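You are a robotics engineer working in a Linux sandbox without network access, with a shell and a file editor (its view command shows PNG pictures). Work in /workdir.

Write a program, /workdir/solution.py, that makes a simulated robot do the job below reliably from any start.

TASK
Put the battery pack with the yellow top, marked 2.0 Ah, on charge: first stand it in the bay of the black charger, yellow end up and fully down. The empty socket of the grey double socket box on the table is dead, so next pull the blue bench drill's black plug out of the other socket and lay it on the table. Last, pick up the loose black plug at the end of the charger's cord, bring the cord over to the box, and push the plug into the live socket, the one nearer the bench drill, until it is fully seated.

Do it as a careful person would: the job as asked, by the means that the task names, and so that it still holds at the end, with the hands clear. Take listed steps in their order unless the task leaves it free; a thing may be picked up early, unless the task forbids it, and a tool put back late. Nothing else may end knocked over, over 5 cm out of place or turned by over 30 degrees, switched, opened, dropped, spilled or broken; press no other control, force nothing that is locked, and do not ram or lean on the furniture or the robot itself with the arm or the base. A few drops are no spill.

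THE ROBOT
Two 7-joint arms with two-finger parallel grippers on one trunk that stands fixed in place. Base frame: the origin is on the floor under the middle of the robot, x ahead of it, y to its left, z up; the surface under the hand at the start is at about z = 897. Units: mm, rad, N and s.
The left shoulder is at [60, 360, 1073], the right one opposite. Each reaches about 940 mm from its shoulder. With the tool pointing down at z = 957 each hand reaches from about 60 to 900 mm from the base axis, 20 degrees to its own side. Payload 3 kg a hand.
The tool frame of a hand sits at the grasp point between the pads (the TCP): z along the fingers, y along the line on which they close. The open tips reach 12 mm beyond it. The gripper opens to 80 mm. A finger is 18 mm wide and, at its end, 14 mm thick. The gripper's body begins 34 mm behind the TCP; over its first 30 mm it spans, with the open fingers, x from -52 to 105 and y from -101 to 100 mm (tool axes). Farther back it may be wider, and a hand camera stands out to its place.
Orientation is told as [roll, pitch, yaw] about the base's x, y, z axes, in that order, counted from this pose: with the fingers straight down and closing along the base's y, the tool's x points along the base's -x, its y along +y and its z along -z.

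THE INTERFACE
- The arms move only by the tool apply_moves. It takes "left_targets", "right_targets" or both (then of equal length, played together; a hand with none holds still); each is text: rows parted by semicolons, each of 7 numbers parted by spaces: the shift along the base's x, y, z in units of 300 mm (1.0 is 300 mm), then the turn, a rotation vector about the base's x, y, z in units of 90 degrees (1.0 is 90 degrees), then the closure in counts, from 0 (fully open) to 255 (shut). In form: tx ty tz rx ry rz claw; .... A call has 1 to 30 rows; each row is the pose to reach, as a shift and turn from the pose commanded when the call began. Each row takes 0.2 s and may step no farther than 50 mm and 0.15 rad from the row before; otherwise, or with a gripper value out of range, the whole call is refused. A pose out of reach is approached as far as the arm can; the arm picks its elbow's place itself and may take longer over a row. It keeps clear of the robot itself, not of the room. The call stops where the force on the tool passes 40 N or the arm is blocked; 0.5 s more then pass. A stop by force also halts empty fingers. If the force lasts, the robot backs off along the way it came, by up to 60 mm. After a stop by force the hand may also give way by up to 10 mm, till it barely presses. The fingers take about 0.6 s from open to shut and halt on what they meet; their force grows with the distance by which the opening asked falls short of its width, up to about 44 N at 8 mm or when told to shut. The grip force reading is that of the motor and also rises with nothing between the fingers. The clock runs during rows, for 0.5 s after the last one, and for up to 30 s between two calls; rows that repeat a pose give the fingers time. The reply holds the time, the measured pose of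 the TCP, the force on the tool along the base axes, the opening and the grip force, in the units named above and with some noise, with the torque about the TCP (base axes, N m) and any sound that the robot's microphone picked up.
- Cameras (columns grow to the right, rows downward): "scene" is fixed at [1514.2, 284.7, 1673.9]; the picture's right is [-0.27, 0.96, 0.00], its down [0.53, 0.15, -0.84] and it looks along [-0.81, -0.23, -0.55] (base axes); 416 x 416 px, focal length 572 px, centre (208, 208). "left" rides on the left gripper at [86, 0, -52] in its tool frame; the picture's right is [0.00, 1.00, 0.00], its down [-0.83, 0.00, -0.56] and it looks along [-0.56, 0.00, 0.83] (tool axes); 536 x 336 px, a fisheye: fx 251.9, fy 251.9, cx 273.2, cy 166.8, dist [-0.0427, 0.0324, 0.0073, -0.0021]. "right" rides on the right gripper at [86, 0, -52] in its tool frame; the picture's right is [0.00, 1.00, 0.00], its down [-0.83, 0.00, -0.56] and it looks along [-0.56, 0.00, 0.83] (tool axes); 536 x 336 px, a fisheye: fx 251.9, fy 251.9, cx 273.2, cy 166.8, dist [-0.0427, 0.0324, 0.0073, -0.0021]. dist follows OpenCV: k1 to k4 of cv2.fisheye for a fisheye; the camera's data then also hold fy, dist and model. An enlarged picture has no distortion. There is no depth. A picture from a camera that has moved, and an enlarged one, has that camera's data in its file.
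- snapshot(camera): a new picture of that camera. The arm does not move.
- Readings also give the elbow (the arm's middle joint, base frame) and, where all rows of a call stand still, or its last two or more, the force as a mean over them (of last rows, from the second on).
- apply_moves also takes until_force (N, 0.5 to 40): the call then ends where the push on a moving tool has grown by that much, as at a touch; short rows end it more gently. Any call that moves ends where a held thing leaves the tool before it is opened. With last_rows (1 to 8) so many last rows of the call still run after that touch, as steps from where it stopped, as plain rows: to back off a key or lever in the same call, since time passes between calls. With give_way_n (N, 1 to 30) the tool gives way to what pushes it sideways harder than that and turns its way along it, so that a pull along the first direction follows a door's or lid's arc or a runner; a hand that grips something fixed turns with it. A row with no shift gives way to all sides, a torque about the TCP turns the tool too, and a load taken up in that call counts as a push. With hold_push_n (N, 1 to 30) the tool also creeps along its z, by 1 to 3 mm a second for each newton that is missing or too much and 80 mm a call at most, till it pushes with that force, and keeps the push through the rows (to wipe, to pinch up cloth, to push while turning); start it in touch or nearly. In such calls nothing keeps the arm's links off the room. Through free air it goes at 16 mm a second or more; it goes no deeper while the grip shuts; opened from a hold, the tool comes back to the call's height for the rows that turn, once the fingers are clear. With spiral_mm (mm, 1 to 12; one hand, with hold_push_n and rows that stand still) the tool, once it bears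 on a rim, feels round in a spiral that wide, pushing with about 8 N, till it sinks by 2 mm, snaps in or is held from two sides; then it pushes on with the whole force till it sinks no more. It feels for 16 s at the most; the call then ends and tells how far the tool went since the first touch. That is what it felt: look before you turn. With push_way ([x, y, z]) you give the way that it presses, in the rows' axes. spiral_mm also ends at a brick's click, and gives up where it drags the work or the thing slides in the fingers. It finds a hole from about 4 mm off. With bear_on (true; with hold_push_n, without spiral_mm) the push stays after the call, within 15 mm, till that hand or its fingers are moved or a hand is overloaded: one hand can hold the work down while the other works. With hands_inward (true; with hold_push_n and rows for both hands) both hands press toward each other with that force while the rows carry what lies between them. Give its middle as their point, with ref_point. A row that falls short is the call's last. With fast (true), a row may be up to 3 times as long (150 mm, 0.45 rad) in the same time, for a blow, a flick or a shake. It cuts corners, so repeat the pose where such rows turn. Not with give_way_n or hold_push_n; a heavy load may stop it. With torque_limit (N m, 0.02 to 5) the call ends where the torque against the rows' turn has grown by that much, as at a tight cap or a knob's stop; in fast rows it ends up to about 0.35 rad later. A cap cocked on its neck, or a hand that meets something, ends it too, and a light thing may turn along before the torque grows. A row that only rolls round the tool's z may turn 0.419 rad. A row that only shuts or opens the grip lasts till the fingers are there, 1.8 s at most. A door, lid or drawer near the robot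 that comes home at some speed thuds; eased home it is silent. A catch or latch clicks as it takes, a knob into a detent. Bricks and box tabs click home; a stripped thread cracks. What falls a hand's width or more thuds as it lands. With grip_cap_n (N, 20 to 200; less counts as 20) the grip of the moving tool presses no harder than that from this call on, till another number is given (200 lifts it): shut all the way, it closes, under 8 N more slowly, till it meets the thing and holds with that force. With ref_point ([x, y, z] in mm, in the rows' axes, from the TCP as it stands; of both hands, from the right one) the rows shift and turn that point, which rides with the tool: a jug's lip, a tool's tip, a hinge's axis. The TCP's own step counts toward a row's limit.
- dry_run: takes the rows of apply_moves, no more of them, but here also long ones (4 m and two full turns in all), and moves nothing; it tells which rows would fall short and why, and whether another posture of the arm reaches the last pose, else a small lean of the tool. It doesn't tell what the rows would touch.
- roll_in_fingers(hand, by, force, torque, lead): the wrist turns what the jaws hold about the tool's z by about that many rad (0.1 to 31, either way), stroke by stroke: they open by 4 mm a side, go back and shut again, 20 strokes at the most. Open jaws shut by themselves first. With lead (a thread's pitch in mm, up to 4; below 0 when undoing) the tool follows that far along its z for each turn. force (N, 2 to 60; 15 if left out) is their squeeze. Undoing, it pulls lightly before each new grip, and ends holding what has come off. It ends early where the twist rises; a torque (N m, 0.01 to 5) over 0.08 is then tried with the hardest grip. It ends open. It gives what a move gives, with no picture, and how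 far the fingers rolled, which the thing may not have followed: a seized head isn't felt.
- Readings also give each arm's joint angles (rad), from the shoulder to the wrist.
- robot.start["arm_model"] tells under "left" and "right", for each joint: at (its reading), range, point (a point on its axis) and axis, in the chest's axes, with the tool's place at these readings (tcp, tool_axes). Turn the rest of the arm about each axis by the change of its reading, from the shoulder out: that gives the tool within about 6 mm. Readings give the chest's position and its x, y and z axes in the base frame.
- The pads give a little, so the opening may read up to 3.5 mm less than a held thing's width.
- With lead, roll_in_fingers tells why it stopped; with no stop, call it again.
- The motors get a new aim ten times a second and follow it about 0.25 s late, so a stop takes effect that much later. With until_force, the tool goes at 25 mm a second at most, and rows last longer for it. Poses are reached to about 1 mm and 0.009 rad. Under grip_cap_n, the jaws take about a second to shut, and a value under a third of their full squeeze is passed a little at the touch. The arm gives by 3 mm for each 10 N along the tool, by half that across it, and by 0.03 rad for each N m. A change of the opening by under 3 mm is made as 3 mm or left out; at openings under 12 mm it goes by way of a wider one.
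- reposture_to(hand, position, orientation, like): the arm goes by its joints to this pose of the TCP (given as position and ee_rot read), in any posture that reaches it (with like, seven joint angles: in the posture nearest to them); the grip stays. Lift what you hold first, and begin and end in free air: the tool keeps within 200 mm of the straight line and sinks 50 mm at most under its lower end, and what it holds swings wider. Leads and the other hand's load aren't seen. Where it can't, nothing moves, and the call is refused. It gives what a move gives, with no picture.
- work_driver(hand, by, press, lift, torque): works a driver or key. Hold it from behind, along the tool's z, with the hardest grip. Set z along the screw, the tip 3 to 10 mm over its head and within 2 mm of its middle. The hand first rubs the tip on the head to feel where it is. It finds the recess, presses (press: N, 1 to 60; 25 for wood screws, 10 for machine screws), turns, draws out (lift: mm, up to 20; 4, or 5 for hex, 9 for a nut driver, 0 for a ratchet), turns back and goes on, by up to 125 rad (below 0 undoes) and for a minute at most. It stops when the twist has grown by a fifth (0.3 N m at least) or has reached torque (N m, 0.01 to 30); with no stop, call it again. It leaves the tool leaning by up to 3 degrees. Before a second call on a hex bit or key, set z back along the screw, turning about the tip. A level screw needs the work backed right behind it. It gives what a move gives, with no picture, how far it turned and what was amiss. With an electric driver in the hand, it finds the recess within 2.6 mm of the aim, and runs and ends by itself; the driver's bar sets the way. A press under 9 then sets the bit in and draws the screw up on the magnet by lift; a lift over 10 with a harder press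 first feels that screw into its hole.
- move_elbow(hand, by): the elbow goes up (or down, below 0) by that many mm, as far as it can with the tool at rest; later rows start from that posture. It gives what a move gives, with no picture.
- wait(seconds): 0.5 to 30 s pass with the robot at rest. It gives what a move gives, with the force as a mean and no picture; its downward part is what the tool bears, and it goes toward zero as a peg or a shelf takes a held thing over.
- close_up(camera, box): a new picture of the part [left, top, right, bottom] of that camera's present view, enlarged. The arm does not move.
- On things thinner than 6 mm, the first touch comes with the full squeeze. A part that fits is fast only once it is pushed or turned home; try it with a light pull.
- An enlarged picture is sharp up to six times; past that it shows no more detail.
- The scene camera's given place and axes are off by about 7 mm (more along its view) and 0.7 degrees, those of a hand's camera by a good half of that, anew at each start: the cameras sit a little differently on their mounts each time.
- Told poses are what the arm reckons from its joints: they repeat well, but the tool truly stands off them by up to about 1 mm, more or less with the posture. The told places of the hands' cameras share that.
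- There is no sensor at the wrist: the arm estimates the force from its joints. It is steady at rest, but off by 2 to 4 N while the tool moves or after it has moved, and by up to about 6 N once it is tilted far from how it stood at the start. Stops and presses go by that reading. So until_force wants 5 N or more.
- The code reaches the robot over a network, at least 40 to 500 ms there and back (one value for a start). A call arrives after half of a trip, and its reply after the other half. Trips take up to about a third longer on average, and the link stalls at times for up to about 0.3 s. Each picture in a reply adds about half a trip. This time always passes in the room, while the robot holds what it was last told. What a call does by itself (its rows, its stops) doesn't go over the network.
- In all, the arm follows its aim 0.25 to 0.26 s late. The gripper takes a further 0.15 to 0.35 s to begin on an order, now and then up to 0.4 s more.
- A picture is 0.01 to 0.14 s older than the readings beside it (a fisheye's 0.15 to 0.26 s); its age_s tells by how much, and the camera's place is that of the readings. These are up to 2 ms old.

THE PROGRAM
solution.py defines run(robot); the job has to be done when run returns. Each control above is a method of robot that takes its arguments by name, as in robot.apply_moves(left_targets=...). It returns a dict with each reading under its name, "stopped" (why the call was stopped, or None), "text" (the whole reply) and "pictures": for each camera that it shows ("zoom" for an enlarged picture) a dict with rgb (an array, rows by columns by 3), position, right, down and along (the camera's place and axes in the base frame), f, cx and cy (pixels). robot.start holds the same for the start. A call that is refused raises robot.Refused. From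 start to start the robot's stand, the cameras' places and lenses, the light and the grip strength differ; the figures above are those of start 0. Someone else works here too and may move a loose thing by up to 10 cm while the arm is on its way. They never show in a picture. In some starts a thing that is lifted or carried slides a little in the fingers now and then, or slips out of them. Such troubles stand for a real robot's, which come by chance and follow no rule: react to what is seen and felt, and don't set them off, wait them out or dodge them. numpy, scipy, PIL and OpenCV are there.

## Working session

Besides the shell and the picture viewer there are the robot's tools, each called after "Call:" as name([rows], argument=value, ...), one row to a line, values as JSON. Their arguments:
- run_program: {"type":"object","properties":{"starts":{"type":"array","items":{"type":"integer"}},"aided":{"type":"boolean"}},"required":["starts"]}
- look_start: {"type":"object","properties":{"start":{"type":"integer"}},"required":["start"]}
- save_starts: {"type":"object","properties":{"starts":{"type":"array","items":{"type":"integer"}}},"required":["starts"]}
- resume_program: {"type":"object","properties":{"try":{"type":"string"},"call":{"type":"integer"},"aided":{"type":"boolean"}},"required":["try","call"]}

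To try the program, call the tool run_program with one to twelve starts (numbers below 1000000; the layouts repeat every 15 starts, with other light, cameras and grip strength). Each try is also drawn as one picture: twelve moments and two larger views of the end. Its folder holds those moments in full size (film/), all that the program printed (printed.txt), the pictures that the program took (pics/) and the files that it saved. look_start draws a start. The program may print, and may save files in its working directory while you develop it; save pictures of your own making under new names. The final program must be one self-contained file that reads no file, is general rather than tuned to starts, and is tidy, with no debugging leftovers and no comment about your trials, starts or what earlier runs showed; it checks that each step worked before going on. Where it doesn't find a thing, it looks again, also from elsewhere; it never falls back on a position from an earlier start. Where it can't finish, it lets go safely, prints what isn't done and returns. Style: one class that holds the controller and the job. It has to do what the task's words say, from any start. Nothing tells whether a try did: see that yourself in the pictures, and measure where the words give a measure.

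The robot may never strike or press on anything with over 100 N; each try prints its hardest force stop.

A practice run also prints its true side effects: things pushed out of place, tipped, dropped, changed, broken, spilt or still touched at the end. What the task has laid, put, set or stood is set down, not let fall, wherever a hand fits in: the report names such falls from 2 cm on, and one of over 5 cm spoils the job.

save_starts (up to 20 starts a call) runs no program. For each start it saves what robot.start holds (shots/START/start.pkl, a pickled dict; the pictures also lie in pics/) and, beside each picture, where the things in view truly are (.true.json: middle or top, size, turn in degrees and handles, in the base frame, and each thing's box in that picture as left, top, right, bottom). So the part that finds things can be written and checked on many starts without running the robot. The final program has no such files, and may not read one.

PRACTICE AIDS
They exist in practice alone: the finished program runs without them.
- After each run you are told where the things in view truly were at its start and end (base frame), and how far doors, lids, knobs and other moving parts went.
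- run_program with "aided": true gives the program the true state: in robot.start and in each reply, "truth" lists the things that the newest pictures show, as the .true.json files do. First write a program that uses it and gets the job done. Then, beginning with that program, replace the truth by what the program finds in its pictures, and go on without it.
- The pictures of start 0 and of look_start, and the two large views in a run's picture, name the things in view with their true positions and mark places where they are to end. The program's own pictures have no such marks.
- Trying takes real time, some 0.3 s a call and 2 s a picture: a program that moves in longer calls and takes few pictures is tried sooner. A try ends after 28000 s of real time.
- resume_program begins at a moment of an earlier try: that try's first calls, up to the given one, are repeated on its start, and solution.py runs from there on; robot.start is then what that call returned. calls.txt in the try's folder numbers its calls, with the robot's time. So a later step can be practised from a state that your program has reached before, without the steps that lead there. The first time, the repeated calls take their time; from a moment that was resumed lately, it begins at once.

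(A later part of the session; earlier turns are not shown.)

Call:
run_program(starts=[0], aided=true)

```text
start 0: the program ran to its end; ended at 11 s after 11 calls; force stops 0; side effects: none; picture: runs/002_start0/film.png
truly, at the start (base frame, mm): battery pack middle [510.0, 270.0, 943.0], turned 90.0 degrees; charger bay top [680.0, 170.0, 918.0], turned 90.0 degrees; drill plug middle [800.0, -140.0, 955.0], turned -90.0 degrees; charger plug middle [533.0, -69.0, 919.0], turned 91.0 degrees; socket middle [800.0, -140.0, 940.0], turned 90.0 degrees; drill cord middle [770.0, -244.0, 966.0]; battery charger middle [697.0, 170.0, 922.0], turned 90.0 degrees; charger cord middle [536.0, 12.0, 905.0]; wooden mallet middle [690.0, -430.0, 927.0], turned -180.0 degrees; wood oil beaker middle [950.0, 290.0, 967.0], turned 99.0 degrees; brush pot middle [940.0, 430.0, 952.0], turned 114.0 degrees
truly, at the end (base frame, mm): battery pack middle [510.0, 270.0, 943.0], turned 90.0 degrees; charger bay top [680.0, 170.0, 918.0], turned 90.0 degrees; drill plug middle [800.0, -140.0, 955.0], turned -90.0 degrees; charger plug middle [533.0, -69.0, 919.0], turned 91.0 degrees; socket middle [800.0, -140.0, 940.0], turned 90.0 degrees; drill cord middle [770.0, -244.0, 966.0]; battery charger middle [697.0, 170.0, 922.0], turned 90.0 degrees; charger cord middle [536.0, 12.0, 905.0]; wooden mallet middle [690.0, -430.0, 927.0], turned -180.0 degrees; safety goggles middle [550.0, 650.0, 934.0], turned 90.0 degrees; steel parts dish middle [1180.0, -70.0, 918.0], turned 90.0 degrees; bolt middle [1145.0, 40.0, 906.0], turned 90.0 degrees; bolt middle [1173.0, 40.0, 906.0], turned 94.0 degrees
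315.1, 1338.1]
right_position: [799.7, -140.3, 1060.6]
right_ee_rot: [0.0, 0.0, 0.0]
right_ft_force: [-0.1, 0.4, 0.9]
right_wrist_torque: [-0.14, -0.02, -0.08]
right_opening: 80.0
right_finger_force: 0.1
right_joint angles: [0.246, 0.873, 0.093, 0.773, -0.072, 1.499, 0.311]
right_elbow: [343.9, -281.1, 1212.9]
left joints allow a turn about the tool's z of: [4.363, -1.745]
chest position: [0.0, 0.1, 1073.0]
chest axes: [[1.0, -0.0001, 0.0], [0.0001, 1.0, 0.0], [0.0, 0.0, 1.0]] []
chg {'position': array([ 613.6,  169.5, 1131.8]), 'right': array([-1.e-03,  1.e+00, -5.e-04]), 'down': array([0.8273, 0.0011, 0.5617]), 'along': array([ 5.617e-01,  1.000e-04, -8.273e-01]), 'f': 536.8, 'cx': 246.9, 'cy': 430.0, 'age_s': 0.222, 'rgb': (536, 536, 3)} 2.13 times; it has an f, cx and cy of its own
time_s: 10.1
left_position: [509.3, 270.1, 1080.5]
left_ee_rot: [-0.002, -0.002, 0.002]
left_ft_force: [1.9, -0.7, 0.0]
left_wrist_torque: [0.04, 0.24, 0.11]
left_opening: 80.0
left_finger_force: 0.2
left_joint angles: [0.11, -0.276, 0.082, 2.347, 0.026, 1.068, 0.178]
left_elbow: [51.9, 354.1, 1398.9]
right_position: [799.8, -139.5, 1060.2]
right_ee_rot: [0.0, 0.0, 0.0]
right_ft_force: [-2.0, -1.0, 0.7]
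right_wrist_torque: [0.13, -0.4, -0.11]
right_opening: 80.0
right_finger_force: 0.0
right_joint angles: [0.248, 0.874, 0.093, 0.771, -0.072, 1.499, 0.312]
right_elbow: [344.0, -279.9, 1213.0]
left joints allow a turn about the tool's z of: [4.014, -1.92]
chest position: [-0.1, 0.1, 1073.0]
chest axes: [[1.0, 0.0002, 0.0], [-0.0002, 1.0, 0.0], [0.0, 0.0, 1.0]] []
bat {'position': array([ 422.9,  269.9, 1132.4]), 'right': array([-1.5e-03,  1.0e+00, -8.0e-04]), 'down': array([0.8276, 0.0017, 0.5614]), 'along': array([ 5.614e-01,  2.000e-04, -8.276e-01]), 'f': 559.6, 'cx': 247.1, 'cy': 375.4, 'age_s': 0.213, 'rgb': (536, 536, 3)} 2.22 times; it has an f, cx and cy of its own
plug {'position': array([1514.2,  284.7, 1673.9]), 'right': array([-0.2704,  0.9627,  0.    ]), 'down': array([ 0.5265,  0.1479, -0.8372]), 'along': array([-0.806 , -0.2264, -0.5469]), 'f': 3396.2, 'cx': 463.5, 'cy': 47.5, 'age_s': 0.052, 'rgb': (416, 416, 3)} 5.94 times; it has an f, cx and cy of its own
dplug {'position': array([1514.2,  284.7, 1673.9]), 'right': array([-0.2704,  0.9627,  0.    ]), 'down': array([ 0.5265,  0.1479, -0.8372]), 'along': array([-0.806 , -0.2264, -0.5469]), 'f': 3396.2, 'cx': 939.0, 'cy': -309.0, 'age_s': 0.03, 'rgb': (416, 416, 3)} 5.94 times; it has an f, cx and cy of its own
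```

```bash
cd /workdir; ls runs runs/002_start0 runs/002_start0/pics; cut -c1-400 runs/002_start0/printed.txt | head -90; cat runs/002_start0/calls.txt
```

```text
runs:
002_start0

runs/002_start0:
calls.txt
film
film.png
pics
printed.txt
solution.py

runs/002_start0/pics:
000_left.json
000_left.png
000_right.json
000_right.png
000_scene.json
000_scene.png
002_right.json
002_right.png
003_zoom.json
003_zoom.png
006_zoom.json
006_zoom.png
008_zoom.json
008_zoom.png
011_zoom.json
011_zoom.png
012_zoom.json
012_zoom.png
013_zoom.json
013_zoom.png
/workdir/runs/002_start0 ['.link', 'solution.py', 'printed.txt', 'pics'] 3.13.15 (main, Aug  5 2026, 12:25:43) [GCC 15.3.0] ['Refused', 'start']
[{'name': 'battery pack', 'centre': [510.0, 270.0, 943.0], 'size': [56.0, 48.0, 92.0], 'yaw': 90.0, 'tilt': 0, 'foot_top_z': [897.0, 989.0]}, {'name': 'charger bay', 'top': [680.0, 170.0, 918.0], 'size': [62.0, 54.0], 'yaw': 90.0}, {'name': 'drill plug', 'centre': [800.0, -140.0, 955.0], 'size': [36.0, 40.0, 45.0], 'yaw': -90.0, 'tilt': 0, 'foot_top_z': [932.0, 977.0]}, {'name': 'charger plug', 'c
time_s: 1.9
left_position: [622.3, 265.5, 1214.3]
left_ee_rot: [0.0, 0.0, 0.002]
left_ft_force: [1.8, -0.8, 0.4]
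left_wrist_torque: [0.03, 0.19, 0.03]
left_opening: 80.0
left_finger_force: 0.0
left_joint angles: [0.089, 0.026, 0.08, 1.667, -0.002, 1.447, 0.171]
left_elbow: [150.0, 345.0, 1387.2]
right_position: [600.2, -69.7, 1049.6]
right_ee_rot: [-0.002, 0.002, 0.0]
right_ft_force: [-1.0, -0.5, 1.2]
right_wrist_torque: [0.0, -0.21, 0.01]
right_opening: 80.0
right_finger_force: 0.0
right_joint angles: [0.335, 0.216, 0.171, 1.845, -0.042, 1.084, 0.522]
right_elbow: [195.0, -298.0, 1364.3]
right joints allow a turn about the tool's z of: [1.571, -4.189]
chest position: [0.1, 0.2, 1073.0]
chest axes: [[1.0, 0.0001, -0.0001], [-0.0001, 1.0, 0.0], [0.0001, 0.0, 1.0]] []
taken dict_keys(['stopped', 'text', 'taken', 'truth', 'pictures'])
plug {'position': array([ 513.9,  -69.5, 1101.2]), 'right': array([-1.e-04,  1.e+00, -8.e-04]), 'down': array([8.275e-01, 4.000e-04, 5.615e-01]), 'along': array([ 5.615e-01, -6.000e-04, -8.275e-01]), 'f': 1000.7, 'cx': 259.1, 'cy': 683.4, 'age_s': 0.207, 'rgb': (536, 536, 3)} 3.97 times; it has an f, cx and cy of its own
time_s: 5.0
left_position: [622.3, 265.2, 1214.3]
left_ee_rot: [0.0, 0.0, 0.002]
left_ft_force: [2.6, 0.6, 0.1]
left_wrist_torque: [-0.12, 0.28, 0.02]
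left_opening: 80.0
left_finger_force: 0.1
left_joint angles: [0.089, 0.028, 0.08, 1.667, -0.002, 1.447, 0.171]
left_elbow: [150.0, 345.0, 1387.2]
right_position: [799.6, -139.8, 1059.4]
right_ee_rot: [0.0, 0.002, 0.002]
right_ft_force: [-0.1, 0.7, 0.9]
right_wrist_torque: [-0.07, -0.24, 0.0]
right_opening: 80.0
right_finger_force: 0.1
right_joint angles: [0.246, 0.873, 0.093, 0.775, -0.072, 1.497, 0.311]
right_elbow: [343.9, -281.1, 1212.9]
right joints allow a turn about the tool's z of: [1.745, -4.014]
chest position: [0.1, 0.0, 1073.0]
chest axes: [[1.0, 0.0, 0.0], [0.0, 1.0, 0.0001], [0.0, -0.0001, 1.0]] []
box {'position': array([ 713.4, -140. , 1111.5]), 'right': array([ 3.0e-04,  1.0e+00, -1.1e-03]), 'down': array([8.276e-01, 4.000e-04, 5.613e-01]), 'along': array([ 0.5613, -0.001 , -0.8276]), 'f': 567.2, 'cx': 187.4, 'cy': 318.8, 'age_s': 0.234, 'rgb': (536, 536, 3)} 2.25 times; it has an f, cx and cy of its own
time_s: 7.6
left_position: [700.2, 169.4, 1079.7]
left_ee_rot: [0.0, 0.0, 0.002]
left_ft_force: [1.7, -1.6, -0.9]
left_wrist_torque: [0.2, 0.23, 0.04]
left_opening: 80.0
left_finger_force: 0.0
left_joint angles: [0.18, 0.37, 0.131, 1.546, -0.051, 1.229, 0.321]
left_elbow: [246.0, 315.1, 1338.1]
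right_position: [799.7, -140.3, 1060.6]
right_ee_rot: [0.0, 0.0, 0.0]
right_ft_force: [-0.1, 0.4, 0.9]
right_wrist_torque: [-0.14, -0.02, -0.08]
right_opening: 80.0
right_finger_force: 0.1
right_joint angles: [0.246, 0.873, 0.093, 0.773, -0.072, 1.499, 0.311]
right_elbow: [343.9, -281.1, 1212.9]
left joints allow a turn about the tool's z of: [4.363, -1.745]
chest position: [0.0, 0.1, 1073.0]
chest axes: [[1.0, -0.0001, 0.0], [0.0001, 1.0, 0.0], [0.0, 0.0, 1.0]] []
chg {'position': array([ 613.6,  169.5, 1131.8]), 'right': array([-1.e-03,  1.e+00, -5.e-04]), 'down': array([0.8273, 0.0011, 0.5617]), 'along': array([ 5.617e-01,  1.000e-04, -8.273e-01]), 'f': 536.8, 'cx': 246.9, 'cy': 430.0, 'age_s': 0.222, 'rgb': (536, 536, 3)} 2.13 times; it has an f, cx and cy of its own
time_s: 10.1
left_position: [509.3, 270.1, 1080.5]
left_ee_rot: [-0.002, -0.002, 0.002]
left_ft_force: [1.9, -0.7, 0.0]
left_wrist_torque: [0.04, 0.24, 0.11]
left_opening: 80.0
left_finger_force: 0.2
left_joint angles: [0.11, -0.276, 0.082, 2.347, 0.026, 1.068, 0.178]
left_elbow: [51.9, 354.1, 1398.9]
right_position: [799.8, -139.5, 1060.2]
right_ee_rot: [0.0, 0.0, 0.0]
right_ft_force: [-2.0, -1.0, 0.7]
right_wrist_torque: [0.13, -0.4, -0.11]
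right_opening: 80.0
right_finger_force: 0.0
right_joint angles: [0.248, 0.874, 0.093, 0.771, -0.072, 1.499, 0.312]
right_elbow: [344.0, -279.9, 1213.0]
left joints allow a turn about the tool's z of: [4.014, -1.92]
chest position: [-0.1, 0.1, 1073.0]
chest axes: [[1.0, 0.0002, 0.0], [-0.0002, 1.0, 0.0], [0.0, 0.0, 1.0]] []
bat {'position': array([ 422.9,  269.9, 1132.4]), 'right': array([-1.5e-03,  1.0e+00, -8.0e-04]), 'down': array([0.8276, 0.0017, 0.5614]), 'along': array([ 5.614e-01,  2.000e-04, -8.276e-01]), 'f': 559.6, 'cx': 247.1, 'cy': 375.4, 'age_s': 0.213, 'rgb': (536, 536, 3)} 2.22 times; it has an f, cx and cy of its own
plug {'position': array([1514.2,  284.7, 1673.9]), 'right': array([-0.2704,  0.9627,  0.    ]), 'down': array([ 0.5265,  0.1479, -0.8372]), 'along': array([-0.806 , -0.2264, -0.5469]), 'f': 3396.2, 'cx': 463.5, 'cy': 47.5, 'age_s': 0.052, 'rgb': (416, 416, 3)} 5.94 times; it has an f, cx and cy of its own
dplug {'position': array([1514.2,  284.7, 1673.9]), 'right': array([-0.2704,  0.9627,  0.    ]), 'down': array([ 0.5265,  0.1479, -0.8372]), 'along': array([-0.806 , -0.2264, -0.5469]), 'f': 3396.2, 'cx': 939.0, 'cy': -309.0, 'age_s': 0.03, 'rgb': (416, 416, 3)} 5.94 times; it has an f, cx and cy of its own
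1 1.9 s apply_moves
2 2.3 s snapshot
3 2.7 s close_up
4 5.0 s apply_moves
5 5.3 s close_up
6 7.6 s apply_moves
7 7.8 s close_up
8 10.1 s apply_moves
9 10.4 s close_up
10 10.8 s close_up
11 11.2 s close_up
```

```bash
cd /workdir; cat > mont.py <<'E'
import sys,glob
from PIL import Image, ImageDraw
def mont(files,out,cols=3,size=None):
    ims=[Image.open(f).convert('RGB') for f in files]
    if size: ims=[i.resize((int(i.width*size),int(i.height*size)),Image.LANCZOS) for i in ims]
    w=max(i.width for i in ims);h=max(i.height for i in ims)
    W=Image.new('RGB',(w*min(cols,len(ims)),h*((len(ims)+cols-1)//cols)))
    for j,(i,f) in enumerate(zip(ims,files)):
        ImageDraw.Draw(i).text((3,3),'/'.join(f.split('/')[-3:]).replace('/pics',''),fill=(255,0,0))
        W.paste(i,(w*(j%cols),h*(j//cols)))
    W.save(out)
if __name__=='__main__':
    mont(sys.argv[4:],sys.argv[1],int(sys.argv[2]),float(sys.argv[3]))
E
python3 mont.py view/m.png 3 1 runs/002_start0/pics/*zoom.png; cat runs/002_start0/pics/003_zoom.json
```

```text
{"position": [513.9, -69.5, 1101.2], "right": [-0.0001, 1.0, -0.0008], "down": [0.8275, 0.0004, 0.5615], "along": [0.5615, -0.0006, -0.8275], "f": 1000.7, "cx": 259.1, "cy": 683.4, "age_s": 0.207}
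```

View /workdir/view/m.png

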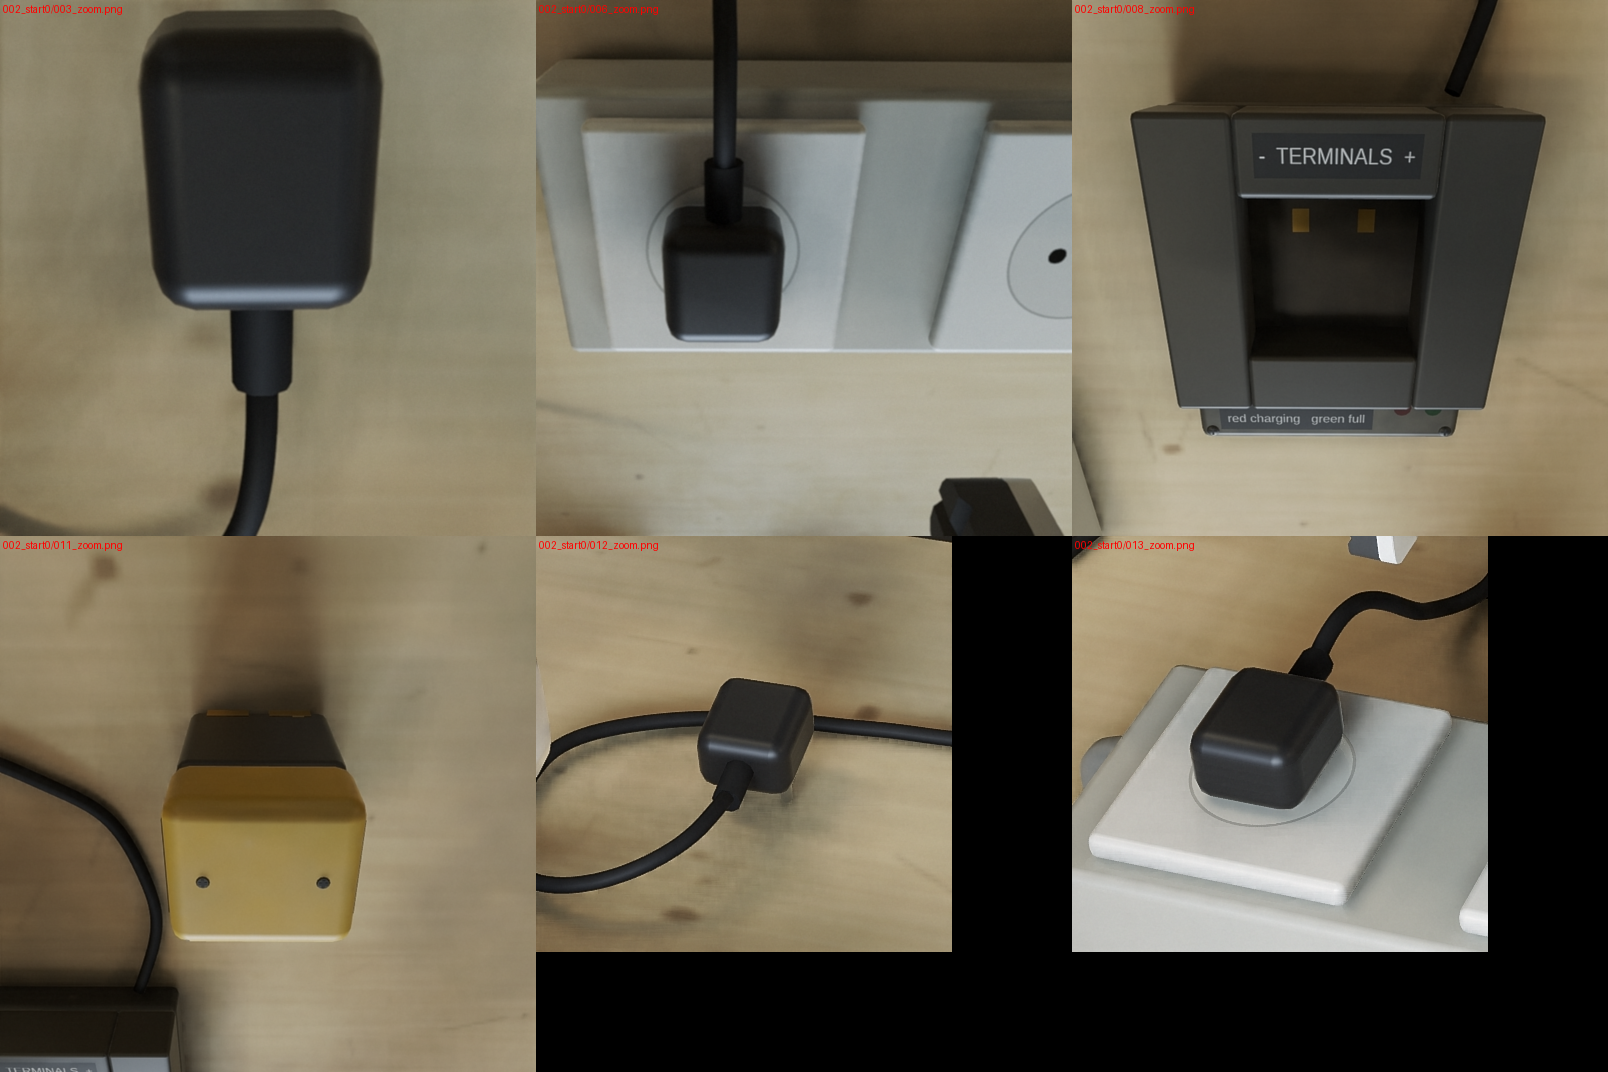

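```bash
cd /workdir; cat > dev.py <<'E'
import numpy as np, pickle, os, sys
from scipy.spatial.transform import Rotation as Rot
class D:
    def __init__(s,robot):
        s.r=robot; s.last=robot.start; s.claw={'left':0,'right':0}; s.T={}
        s.upd(robot.start)
        for h in s.claw:
            if robot.start[h+'_opening']<75 : s.claw[h]=255
    def upd(s,r):
        for t in r.get('truth') or []: s.T[t['name']]=t
    def pose(s,h):
        return np.array(s.last[h+'_position']), Rot.from_euler('xyz',s.last[h+'_ee_rot'])
    def rep(s,h,tag=''):
        l=s.last
        print(tag,h,'t',l['time_s'],'p',l[h+'_position'],'r',l[h+'_ee_rot'],'F',l[h+'_ft_force'],'M',l[h+'_wrist_torque'],'op',l[h+'_opening'],'gf',l[h+'_finger_force'],'stop',l['stopped'],{k:v for k,v in l.items() if not k.startswith(('left','right','chest')) and k not in('text','pictures','truth','time_s','stopped')})
    def move(s,h,p=None,rpy=None,step=40,hold=1,tag='',**k):
        p0,r0=s.pose(h); d=np.zeros(3) if p is None else np.array(p)-p0
        w=np.zeros(3) if rpy is None else (Rot.from_euler('xyz',rpy)*r0.inv()).as_rotvec()
        n=int(max(1,np.ceil(np.linalg.norm(d)/step),np.ceil(np.linalg.norm(w)/.13)))
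        rows=';'.join(' '.join('%.5f'%v for v in [*(d*i/n/300),*(w*i/n/(np.pi/2))])+' %d'%s.claw[h] for i in list(range(1,n+1))+[n]*hold)
        s.last=s.r.apply_moves(**{h+'_targets':rows},**k); s.upd(s.last)
        s.rep(h,tag); return s.last
    def grip(s,h,c,**k):
        s.claw[h]=c; return s.move(h,hold=3,tag='grip',**k)
    def snap(s,cam):
        r=s.r.snapshot(camera=cam); s.upd(r); return r['pictures'][cam]
    def zoom(s,cam,box):
        r=s.r.close_up(camera=cam,box=[int(b) for b in box]); s.upd(r); return r['pictures']['zoom']
    def tr(s,*names):
        for n in names: print('   TRUE',{k:v for k,v in s.T[n].items() if k not in('size',)})
E
cat > solution.py <<'E'
import sys; sys.path.insert(0,'/workdir')
from dev import *
def run(robot):
    d=D(robot); T=d.T
    b=np.array(T['battery pack']['centre']); bay=np.array(T['charger bay']['top'])
    d.move('left',[b[0],b[1],1040],(0,0,0))
    d.snap('left'); b=np.array(T['battery pack']['centre'])
    d.move('left',[b[0],b[1],1040],(0,0,0))
    d.move('left',[b[0],b[1],967],(0,0,0),step=25)
    d.grip('left',255); d.snap('left')
    d.move('left',[b[0],b[1],967+65],(0,0,0),step=25)
    d.snap('left'); d.tr('battery pack')
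    bay=np.array(T['charger bay']['top'])
    d.move('left',[bay[0],bay[1],967+65],(0,0,0),step=25)
    d.snap('left'); d.tr('battery pack')
    d.move('left',[bay[0],bay[1],967+21-6],(0,0,0),step=4,until_force=10)
    d.snap('left'); d.tr('battery pack')
    d.grip('left',0)
    d.move('left',[bay[0],bay[1],1100],(0,0,0))
    d.snap('left'); d.tr('battery pack')
    d.move('left',[500,350,1150],(0,0,0))
    p=np.array(T['drill plug']['centre'])
    d.move('right',[p[0]-170,p[1],1050],(0,0,0)); d.snap('right'); d.zoom('right',[200,20,360,180])
    d.move('right',[p[0],p[1],1030],(0,0,0))
    d.snap('right')
    d.move('right',[p[0],p[1],966],(0,0,0),step=20)
    d.grip('right',255); d.snap('right'); d.zoom('right',[190,170,356,336])
    for z in (968,970,973,976,980,985,990,1000):
        d.move('right',[p[0],p[1],z],(0,0,0),step=3)
    d.snap('right'); d.tr('drill plug','socket')
    q=p+[-95,-60,0]
    d.move('right',[q[0],q[1],1000],(0,0,0),step=25)
    d.snap('right')
    d.move('right',[q[0],q[1],940],(0,0,0),step=15)
    d.move('right',[q[0],q[1],925],(0,0,0),step=2,until_force=5)
    d.snap('right'); d.tr('drill plug')
    d.grip('right',60)
    d.move('right',[q[0],q[1],1050],(0,0,0),step=25)
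    d.grip('right',0)
    d.snap('right'); d.tr('drill plug')
    c=np.array(T['charger plug']['centre'])
    d.move('right',[c[0],c[1],1000],(0,0,0))
    d.snap('right'); d.tr('charger plug','drill plug')
    c=np.array(T['charger plug']['centre'])
    d.move('right',[c[0],c[1],931],(0,0,0),step=20)
    d.snap('right'); d.tr('charger plug')
    d.grip('right',255); d.zoom('right',[190,170,356,336]); d.tr('charger plug')
    d.move('right',[c[0],c[1],1000],(0,0,0),step=20)
    d.zoom('right',[190,170,356,336]); d.tr('charger plug')
    d.snap('scene')
E
```

```text
(no output)
```

Call:
run_program(starts=[0], aided=true)

```text
start 0: the program ran to its end; ended at 71 s after 52 calls; force stops 0; side effects: charger plug is still touched; picture: runs/003_start0/film.png
truly, at the start (base frame, mm): battery pack middle [510.0, 270.0, 943.0], turned 90.0 degrees; charger bay top [680.0, 170.0, 918.0], turned 90.0 degrees; drill plug middle [800.0, -140.0, 955.0], turned -90.0 degrees; charger plug middle [533.0, -69.0, 919.0], turned 91.0 degrees; socket middle [800.0, -140.0, 940.0], turned 90.0 degrees; drill cord middle [770.0, -244.0, 966.0]; battery charger middle [697.0, 170.0, 922.0], turned 90.0 degrees; charger cord middle [536.0, 12.0, 905.0]; wooden mallet middle [690.0, -430.0, 927.0], turned -180.0 degrees; wood oil beaker middle [950.0, 290.0, 967.0], turned 99.0 degrees; brush pot middle [940.0, 430.0, 952.0], turned 114.0 degrees
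truly, at the end (base frame, mm): battery pack middle [681.0, 170.0, 963.0], turned 90.0 degrees; charger bay top [680.0, 170.0, 918.0], turned 90.0 degrees; drill plug middle [708.0, -196.0, 918.0], turned -97.0 degrees; charger plug middle [527.0, -79.0, 988.0], turned 42.0 degrees; socket middle [800.0, -140.0, 940.0], turned 90.0 degrees; charger cord middle [508.0, 1.0, 923.0]; drill cord middle [720.0, -265.0, 969.0]; battery charger middle [697.0, 170.0, 922.0], turned 90.0 degrees; wooden mallet middle [690.0, -430.0, 927.0], turned -180.0 degrees; safety goggles middle [550.0, 650.0, 934.0], turned 90.0 degrees
951.0]}
 right t 49.9 p [704.5, -200.5, 999.1] r [0.002, -0.002, -0.002] F [0.2, 0.6, 0.9] M [0.0, -0.12, -0.09] op 35.5 gf 43.7 stop None {}
 right t 52.1 p [705.4, -199.7, 940.2] r [0.002, 0.0, 0.0] F [1.3, -1.2, 1.3] M [0.13, 0.08, 0.02] op 35.5 gf 44.4 stop None {}
 right t 54.2 p [705.3, -200.1, 930.7] r [0.002, 0.0, 0.0] F [1.6, 0.0, 1.7] M [0.1, 0.04, -0.11] op 35.5 gf 43.6 stop stopped in row 7 (right hand): the force on the tool changed by as much as was asked; the commanded pose now lies on the row's line, as far along as the tool got {'stopped in row 7 (right hand)': "the force on the tool changed by as much as was asked; the commanded pose now lies on the row's line, as far along as the tool got"}
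   TRUE {'name': 'drill plug', 'centre': [705.0, -200.0, 920.0], 'yaw': -90.0, 'tilt': 0, 'foot_top_z': [897.0, 942.0]}
grip right t 56.6 p [705.3, -200.1, 930.8] r [0.002, 0.0, 0.0] F [0.9, -0.1, 1.5] M [0.09, 0.01, -0.1] op 61.4 gf 0.0 stop None {}
 right t 58.6 p [704.0, -199.5, 1049.7] r [-0.009, 0.004, 0.0] F [-0.7, -0.8, 1.6] M [0.15, -0.15, -0.15] op 61.4 gf 0.1 stop None {}
grip right t 60.6 p [704.0, -199.5, 1049.7] r [-0.009, 0.002, 0.0] F [0.0, -0.8, 1.9] M [0.19, -0.04, -0.14] op 79.5 gf 0.0 stop None {}
   TRUE {'name': 'drill plug', 'centre': [708.0, -196.0, 918.0], 'yaw': -97.0, 'tilt': 20, 'foot_top_z': [890.0, 946.0]}
 right t 63.2 p [528.1, -81.0, 1000.2] r [0.0, 0.002, -0.002] F [0.3, -1.3, 0.8] M [0.15, 0.0, -0.12] op 79.5 gf 0.0 stop None {}
   TRUE {'name': 'charger plug', 'centre': [528.0, -81.0, 919.0], 'yaw': 42.0, 'tilt': 18, 'foot_top_z': [891.0, 946.0]}
   TRUE {'name': 'drill plug', 'centre': [708.0, -196.0, 918.0], 'yaw': -97.0, 'tilt': 20, 'foot_top_z': [890.0, 946.0]}
 right t 65.5 p [528.6, -81.0, 930.6] r [0.002, -0.005, 0.0] F [-0.9, 0.3, 1.1] M [0.08, -0.14, -0.08] op 79.5 gf 0.1 stop None {}
   TRUE {'name': 'charger plug', 'centre': [528.0, -81.0, 919.0], 'yaw': 42.0, 'tilt': 18, 'foot_top_z': [891.0, 946.0]}
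grip right t 67.9 p [528.6, -81.0, 930.8] r [0.002, -0.005, 0.007] F [-0.5, 1.4, 1.2] M [-0.06, -0.17, -0.15] op 56.3 gf 44.1 stop None {}
   TRUE {'name': 'charger plug', 'centre': [528.0, -79.0, 919.0], 'yaw': 42.0, 'tilt': 17, 'foot_top_z': [891.0, 946.0]}
 right t 70.0 p [528.3, -81.0, 1000.7] r [0.0, 0.002, 0.002] F [-0.5, 0.0, 0.4] M [0.02, -0.15, -0.22] op 56.3 gf 44.0 stop None {}
   TRUE {'name': 'charger plug', 'centre': [527.0, -79.0, 988.0], 'yaw': 42.0, 'tilt': 17, 'foot_top_z': [961.0, 1016.0]}
```

```bash
cd /workdir; cut -c1-260 runs/003_start0/printed.txt | head -42; ls runs/003_start0/pics/*.png
```

```text
 left t 2.1 p [509.7, 269.5, 1040.0] r [0.0, 0.0, 0.002] F [3.0, -1.2, 0.3] M [0.18, 0.36, 0.04] op 80.0 gf 0.2 stop None {}
 left t 3.7 p [509.9, 269.6, 1040.1] r [0.0, 0.0, 0.002] F [3.0, -1.1, 0.3] M [0.17, 0.35, 0.04] op 80.0 gf 0.1 stop None {}
 left t 5.4 p [510.5, 270.2, 966.9] r [0.0, 0.0, -0.007] F [1.8, 0.0, 0.0] M [-0.05, 0.25, 0.12] op 80.0 gf 0.0 stop None {}
grip left t 7.3 p [510.4, 270.2, 966.9] r [0.0, 0.0, -0.007] F [1.4, -0.1, 0.7] M [-0.01, 0.23, 0.11] op 55.8 gf 43.8 stop None {}
 left t 9.3 p [509.7, 270.3, 1032.2] r [0.0, -0.002, 0.001] F [1.1, -0.5, -2.5] M [0.05, 0.17, 0.02] op 55.8 gf 43.9 stop None {}
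   TRUE {'name': 'battery pack', 'centre': [509.0, 270.0, 1008.0], 'yaw': 91.0, 'tilt': 0, 'foot_top_z': [962.0, 1054.0]}
 left t 12.2 p [680.6, 170.0, 1030.9] r [0.0, 0.0, 0.001] F [1.5, -1.2, -2.6] M [0.05, 0.29, 0.1] op 55.8 gf 44.2 stop None {}
   TRUE {'name': 'battery pack', 'centre': [1060.0, 210.0, 943.0], 'yaw': 115.0, 'tilt': 0, 'foot_top_z': [897.0, 989.0]}
 left t 16.2 p [680.2, 169.9, 987.7] r [0.0, 0.002, 0.002] F [0.2, 1.0, 4.5] M [0.08, 0.47, 0.19] op 55.8 gf 43.9 stop None {}
   TRUE {'name': 'battery pack', 'centre': [1060.0, 210.0, 943.0], 'yaw': 115.0, 'tilt': 0, 'foot_top_z': [897.0, 989.0]}
grip left t 19.4 p [680.1, 170.0, 987.7] r [0.0, 0.0, 0.002] F [1.9, 0.4, -1.8] M [0.05, 0.26, 0.2] op 79.8 gf 0.0 stop None {}
 left t 21.1 p [679.8, 169.8, 1095.3] r [0.0, -0.002, 0.002] F [1.0, -0.2, 0.5] M [0.07, 0.17, 0.17] op 79.8 gf 0.0 stop None {}
   TRUE {'name': 'battery pack', 'centre': [1060.0, 210.0, 943.0], 'yaw': 115.0, 'tilt': 0, 'foot_top_z': [897.0, 989.0]}
 left t 23.9 p [499.4, 350.3, 1149.2] r [0.0, 0.002, 0.001] F [2.1, -0.7, -2.0] M [0.13, 0.25, 0.0] op 79.8 gf 0.1 stop None {}
 right t 25.8 p [629.9, -140.4, 1049.5] r [-0.002, 0.002, 0.0] F [-0.9, 0.5, 1.3] M [-0.05, -0.24, -0.15] op 80.0 gf 0.1 stop None {}
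 right t 28.8 p [799.8, -140.5, 1030.5] r [-0.002, 0.0, 0.0] F [-1.3, 0.0, 1.7] M [0.09, -0.28, -0.13] op 80.0 gf 0.1 stop None {}
 right t 31.1 p [800.3, -140.1, 965.8] r [0.0, 0.0, 0.0] F [-1.7, -1.1, 1.1] M [0.11, -0.38, -0.07] op 80.0 gf 0.1 stop None {}
grip right t 33.5 p [800.2, -139.8, 965.9] r [0.0, 0.0, 0.0] F [-1.8, -0.1, 1.1] M [0.1, -0.36, -0.09] op 35.5 gf 44.4 stop None {}
 right t 35.5 p [800.2, -139.8, 965.9] r [0.0, 0.0, 0.0] F [-1.8, -0.1, -3.5] M [0.11, -0.39, -0.1] op 35.5 gf 43.9 stop None {}
 right t 36.8 p [800.3, -139.8, 965.9] r [0.0, 0.002, 0.0] F [-2.0, 0.1, -13.8] M [0.13, -0.37, -0.09] op 35.5 gf 43.7 stop None {}
 right t 39.1 p [799.4, -140.1, 979.7] r [0.004, -0.01, 0.0] F [2.7, 1.2, 4.5] M [0.18, -0.11, -0.05] op 35.5 gf 43.4 stop None {'heard': 'pop'}
 right t 40.5 p [799.9, -140.3, 978.4] r [0.0, 0.0, 0.0] F [-1.0, 0.1, 7.4] M [-0.01, -0.09, -0.12] op 35.5 gf 44.3 stop None {}
 right t 41.7 p [800.0, -140.3, 978.4] r [0.0, 0.002, 0.0] F [-0.9, 0.1, 6.3] M [-0.01, -0.09, -0.11] op 35.5 gf 44.5 stop None {}
 right t 44.0 p [800.1, -140.2, 983.4] r [0.0, 0.002, 0.0] F [0.1, -0.1, -0.4] M [0.05, -0.03, -0.16] op 35.5 gf 44.4 stop None {}
 right t 45.7 p [800.4, -139.5, 990.4] r [0.0, 0.002, 0.0] F [0.0, -1.0, -0.3] M [0.11, -0.08, -0.14] op 35.5 gf 44.0 stop None {}
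 right t 47.5 p [800.2, -139.8, 1000.9] r [0.0, 0.002, 0.0] F [-0.7, 0.8, -0.3] M [-0.08, -0.14, -0.1] op 35.5 gf 43.9 stop None {}
   TRUE {'name': 'drill plug', 'centre': [800.0, -140.0, 989.0], 'yaw': -90.0, 'tilt': 0, 'foot_top_z': [967.0, 1012.0]}
   TRUE {'name': 'socket', 'centre': [800.0, -140.0, 940.0], 'yaw': 90.0, 'tilt': 0, 'foot_top_z': [929.0, 951.0]}
 right t 49.9 p [704.5, -200.5, 999.1] r [0.002, -0.002, -0.002] F [0.2, 0.6, 0.9] M [0.0, -0.12, -0.09] op 35.5 gf 43.7 stop None {}
 right t 52.1 p [705.4, -199.7, 940.2] r [0.002, 0.0, 0.0] F [1.3, -1.2, 1.3] M [0.13, 0.08, 0.02] op 35.5 gf 44.4 stop None {}
 right t 54.2 p [705.3, -200.1, 930.7] r [0.002, 0.0, 0.0] F [1.6, 0.0, 1.7] M [0.1, 0.04, -0.11] op 35.5 gf 43.6 stop stopped in row 7 (right hand): the force on the tool changed by as much as was asked; the commanded pose now lies on the row's line, as far a
   TRUE {'name': 'drill plug', 'centre': [705.0, -200.0, 920.0], 'yaw': -90.0, 'tilt': 0, 'foot_top_z': [897.0, 942.0]}
grip right t 56.6 p [705.3, -200.1, 930.8] r [0.002, 0.0, 0.0] F [0.9, -0.1, 1.5] M [0.09, 0.01, -0.1] op 61.4 gf 0.0 stop None {}
 right t 58.6 p [704.0, -199.5, 1049.7] r [-0.009, 0.004, 0.0] F [-0.7, -0.8, 1.6] M [0.15, -0.15, -0.15] op 61.4 gf 0.1 stop None {}
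grip right t 60.6 p [704.0, -199.5, 1049.7] r [-0.009, 0.002, 0.0] F [0.0, -0.8, 1.9] M [0.19, -0.04, -0.14] op 79.5 gf 0.0 stop None {}
   TRUE {'name': 'drill plug', 'centre': [708.0, -196.0, 918.0], 'yaw': -97.0, 'tilt': 20, 'foot_top_z': [890.0, 946.0]}
 right t 63.2 p [528.1, -81.0, 1000.2] r [0.0, 0.002, -0.002] F [0.3, -1.3, 0.8] M [0.15, 0.0, -0.12] op 79.5 gf 0.0 stop None {}
   TRUE {'name': 'charger plug', 'centre': [528.0, -81.0, 919.0], 'yaw': 42.0, 'tilt': 18, 'foot_top_z': [891.0, 946.0]}
   TRUE {'name': 'drill plug', 'centre': [708.0, -196.0, 918.0], 'yaw': -97.0, 'tilt': 20, 'foot_top_z': [890.0, 946.0]}
 right t 65.5 p [528.6, -81.0, 930.6] r [0.002, -0.005, 0.0] F [-0.9, 0.3, 1.1] M [0.08, -0.14, -0.08] op 79.5 gf 0.1 stop None {}
   TRUE {'name': 'charger plug', 'centre': [528.0, -81.0, 919.0], 'yaw': 42.0, 'tilt': 18, 'foot_top_z': [891.0, 946.0]}
grip right t 67.9 p [528.6, -81.0, 930.8] r [0.002, -0.005, 0.007] F [-0.5, 1.4, 1.2] M [-0.06, -0.17, -0.15] op 56.3 gf 44.1 stop None {}
runs/003_start0/pics/000_left.png
runs/003_start0/pics/000_right.png
runs/003_start0/pics/000_scene.png
runs/003_start0/pics/002_left.png
runs/003_start0/pics/007_left.png
runs/003_start0/pics/009_left.png
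runs/003_start0/pics/012_left.png
runs/003_start0/pics/014_left.png
runs/003_start0/pics/018_left.png
runs/003_start0/pics/022_right.png
runs/003_start0/pics/023_zoom.png
runs/003_start0/pics/025_right.png
runs/003_start0/pics/029_right.png
runs/003_start0/pics/030_zoom.png
runs/003_start0/pics/041_right.png
runs/003_start0/pics/044_right.png
runs/003_start0/pics/047_right.png
runs/003_start0/pics/052_right.png
runs/003_start0/pics/055_right.png
runs/003_start0/pics/057_right.png
runs/003_start0/pics/059_zoom.png
runs/003_start0/pics/062_zoom.png
runs/003_start0/pics/063_scene.png
```

View /workdir/runs/003_start0/film.png

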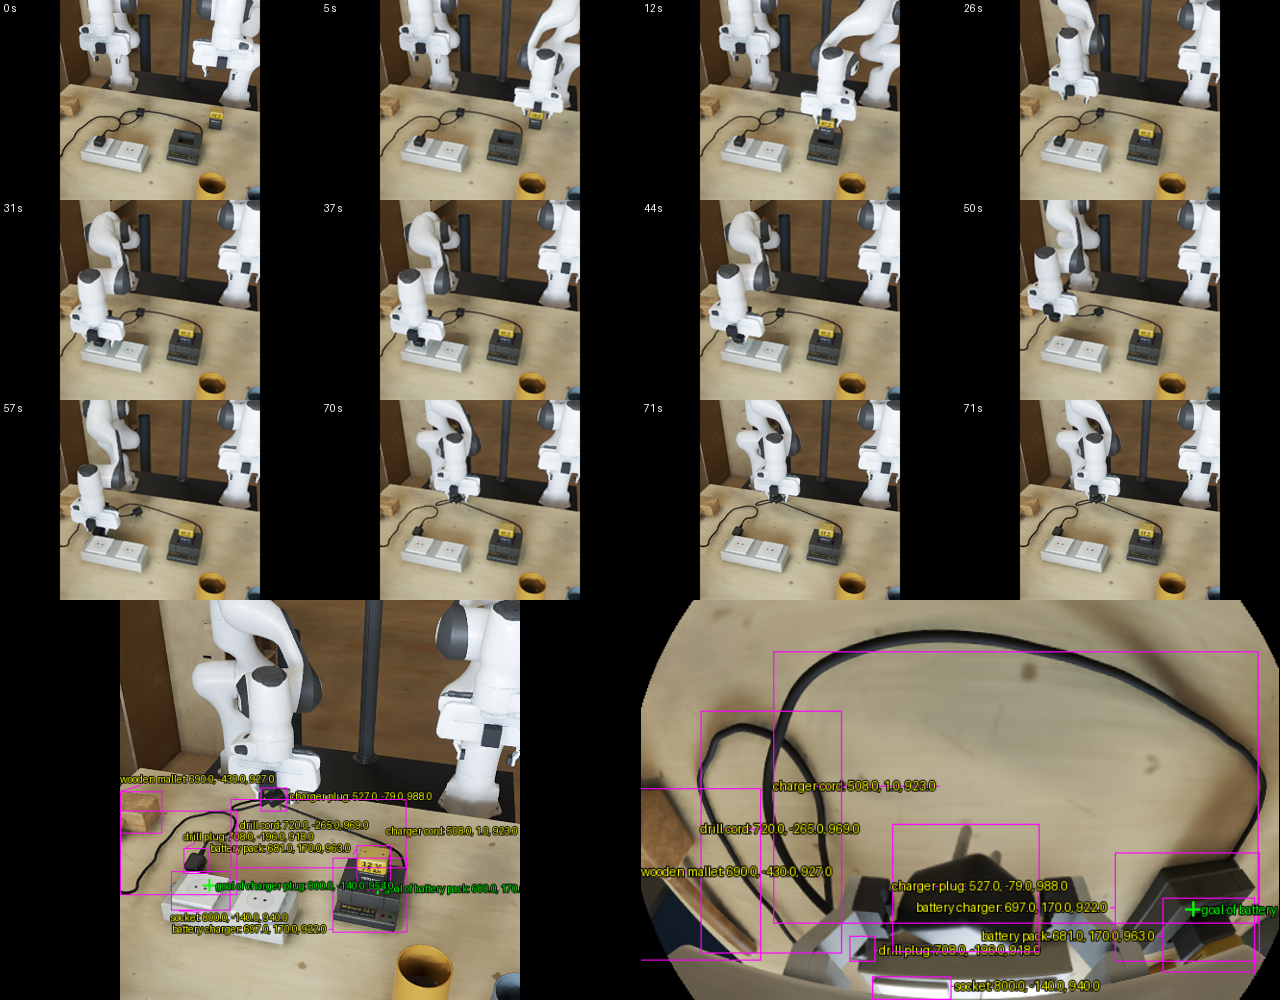

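```bash
cd /workdir; P=runs/003_start0/pics; python3 mont.py view/m.png 3 1 $P/007_left.png $P/012_left.png $P/018_left.png $P/022_right.png $P/025_right.png $P/029_right.png $P/041_right.png $P/044_right.png $P/052_right.png $P/055_right.png $P/057_right.png; python3 mont.py view/m2.png 3 1 $P/023_zoom.png $P/030_zoom.png $P/062_zoom.png
```

```text
(no output)
```

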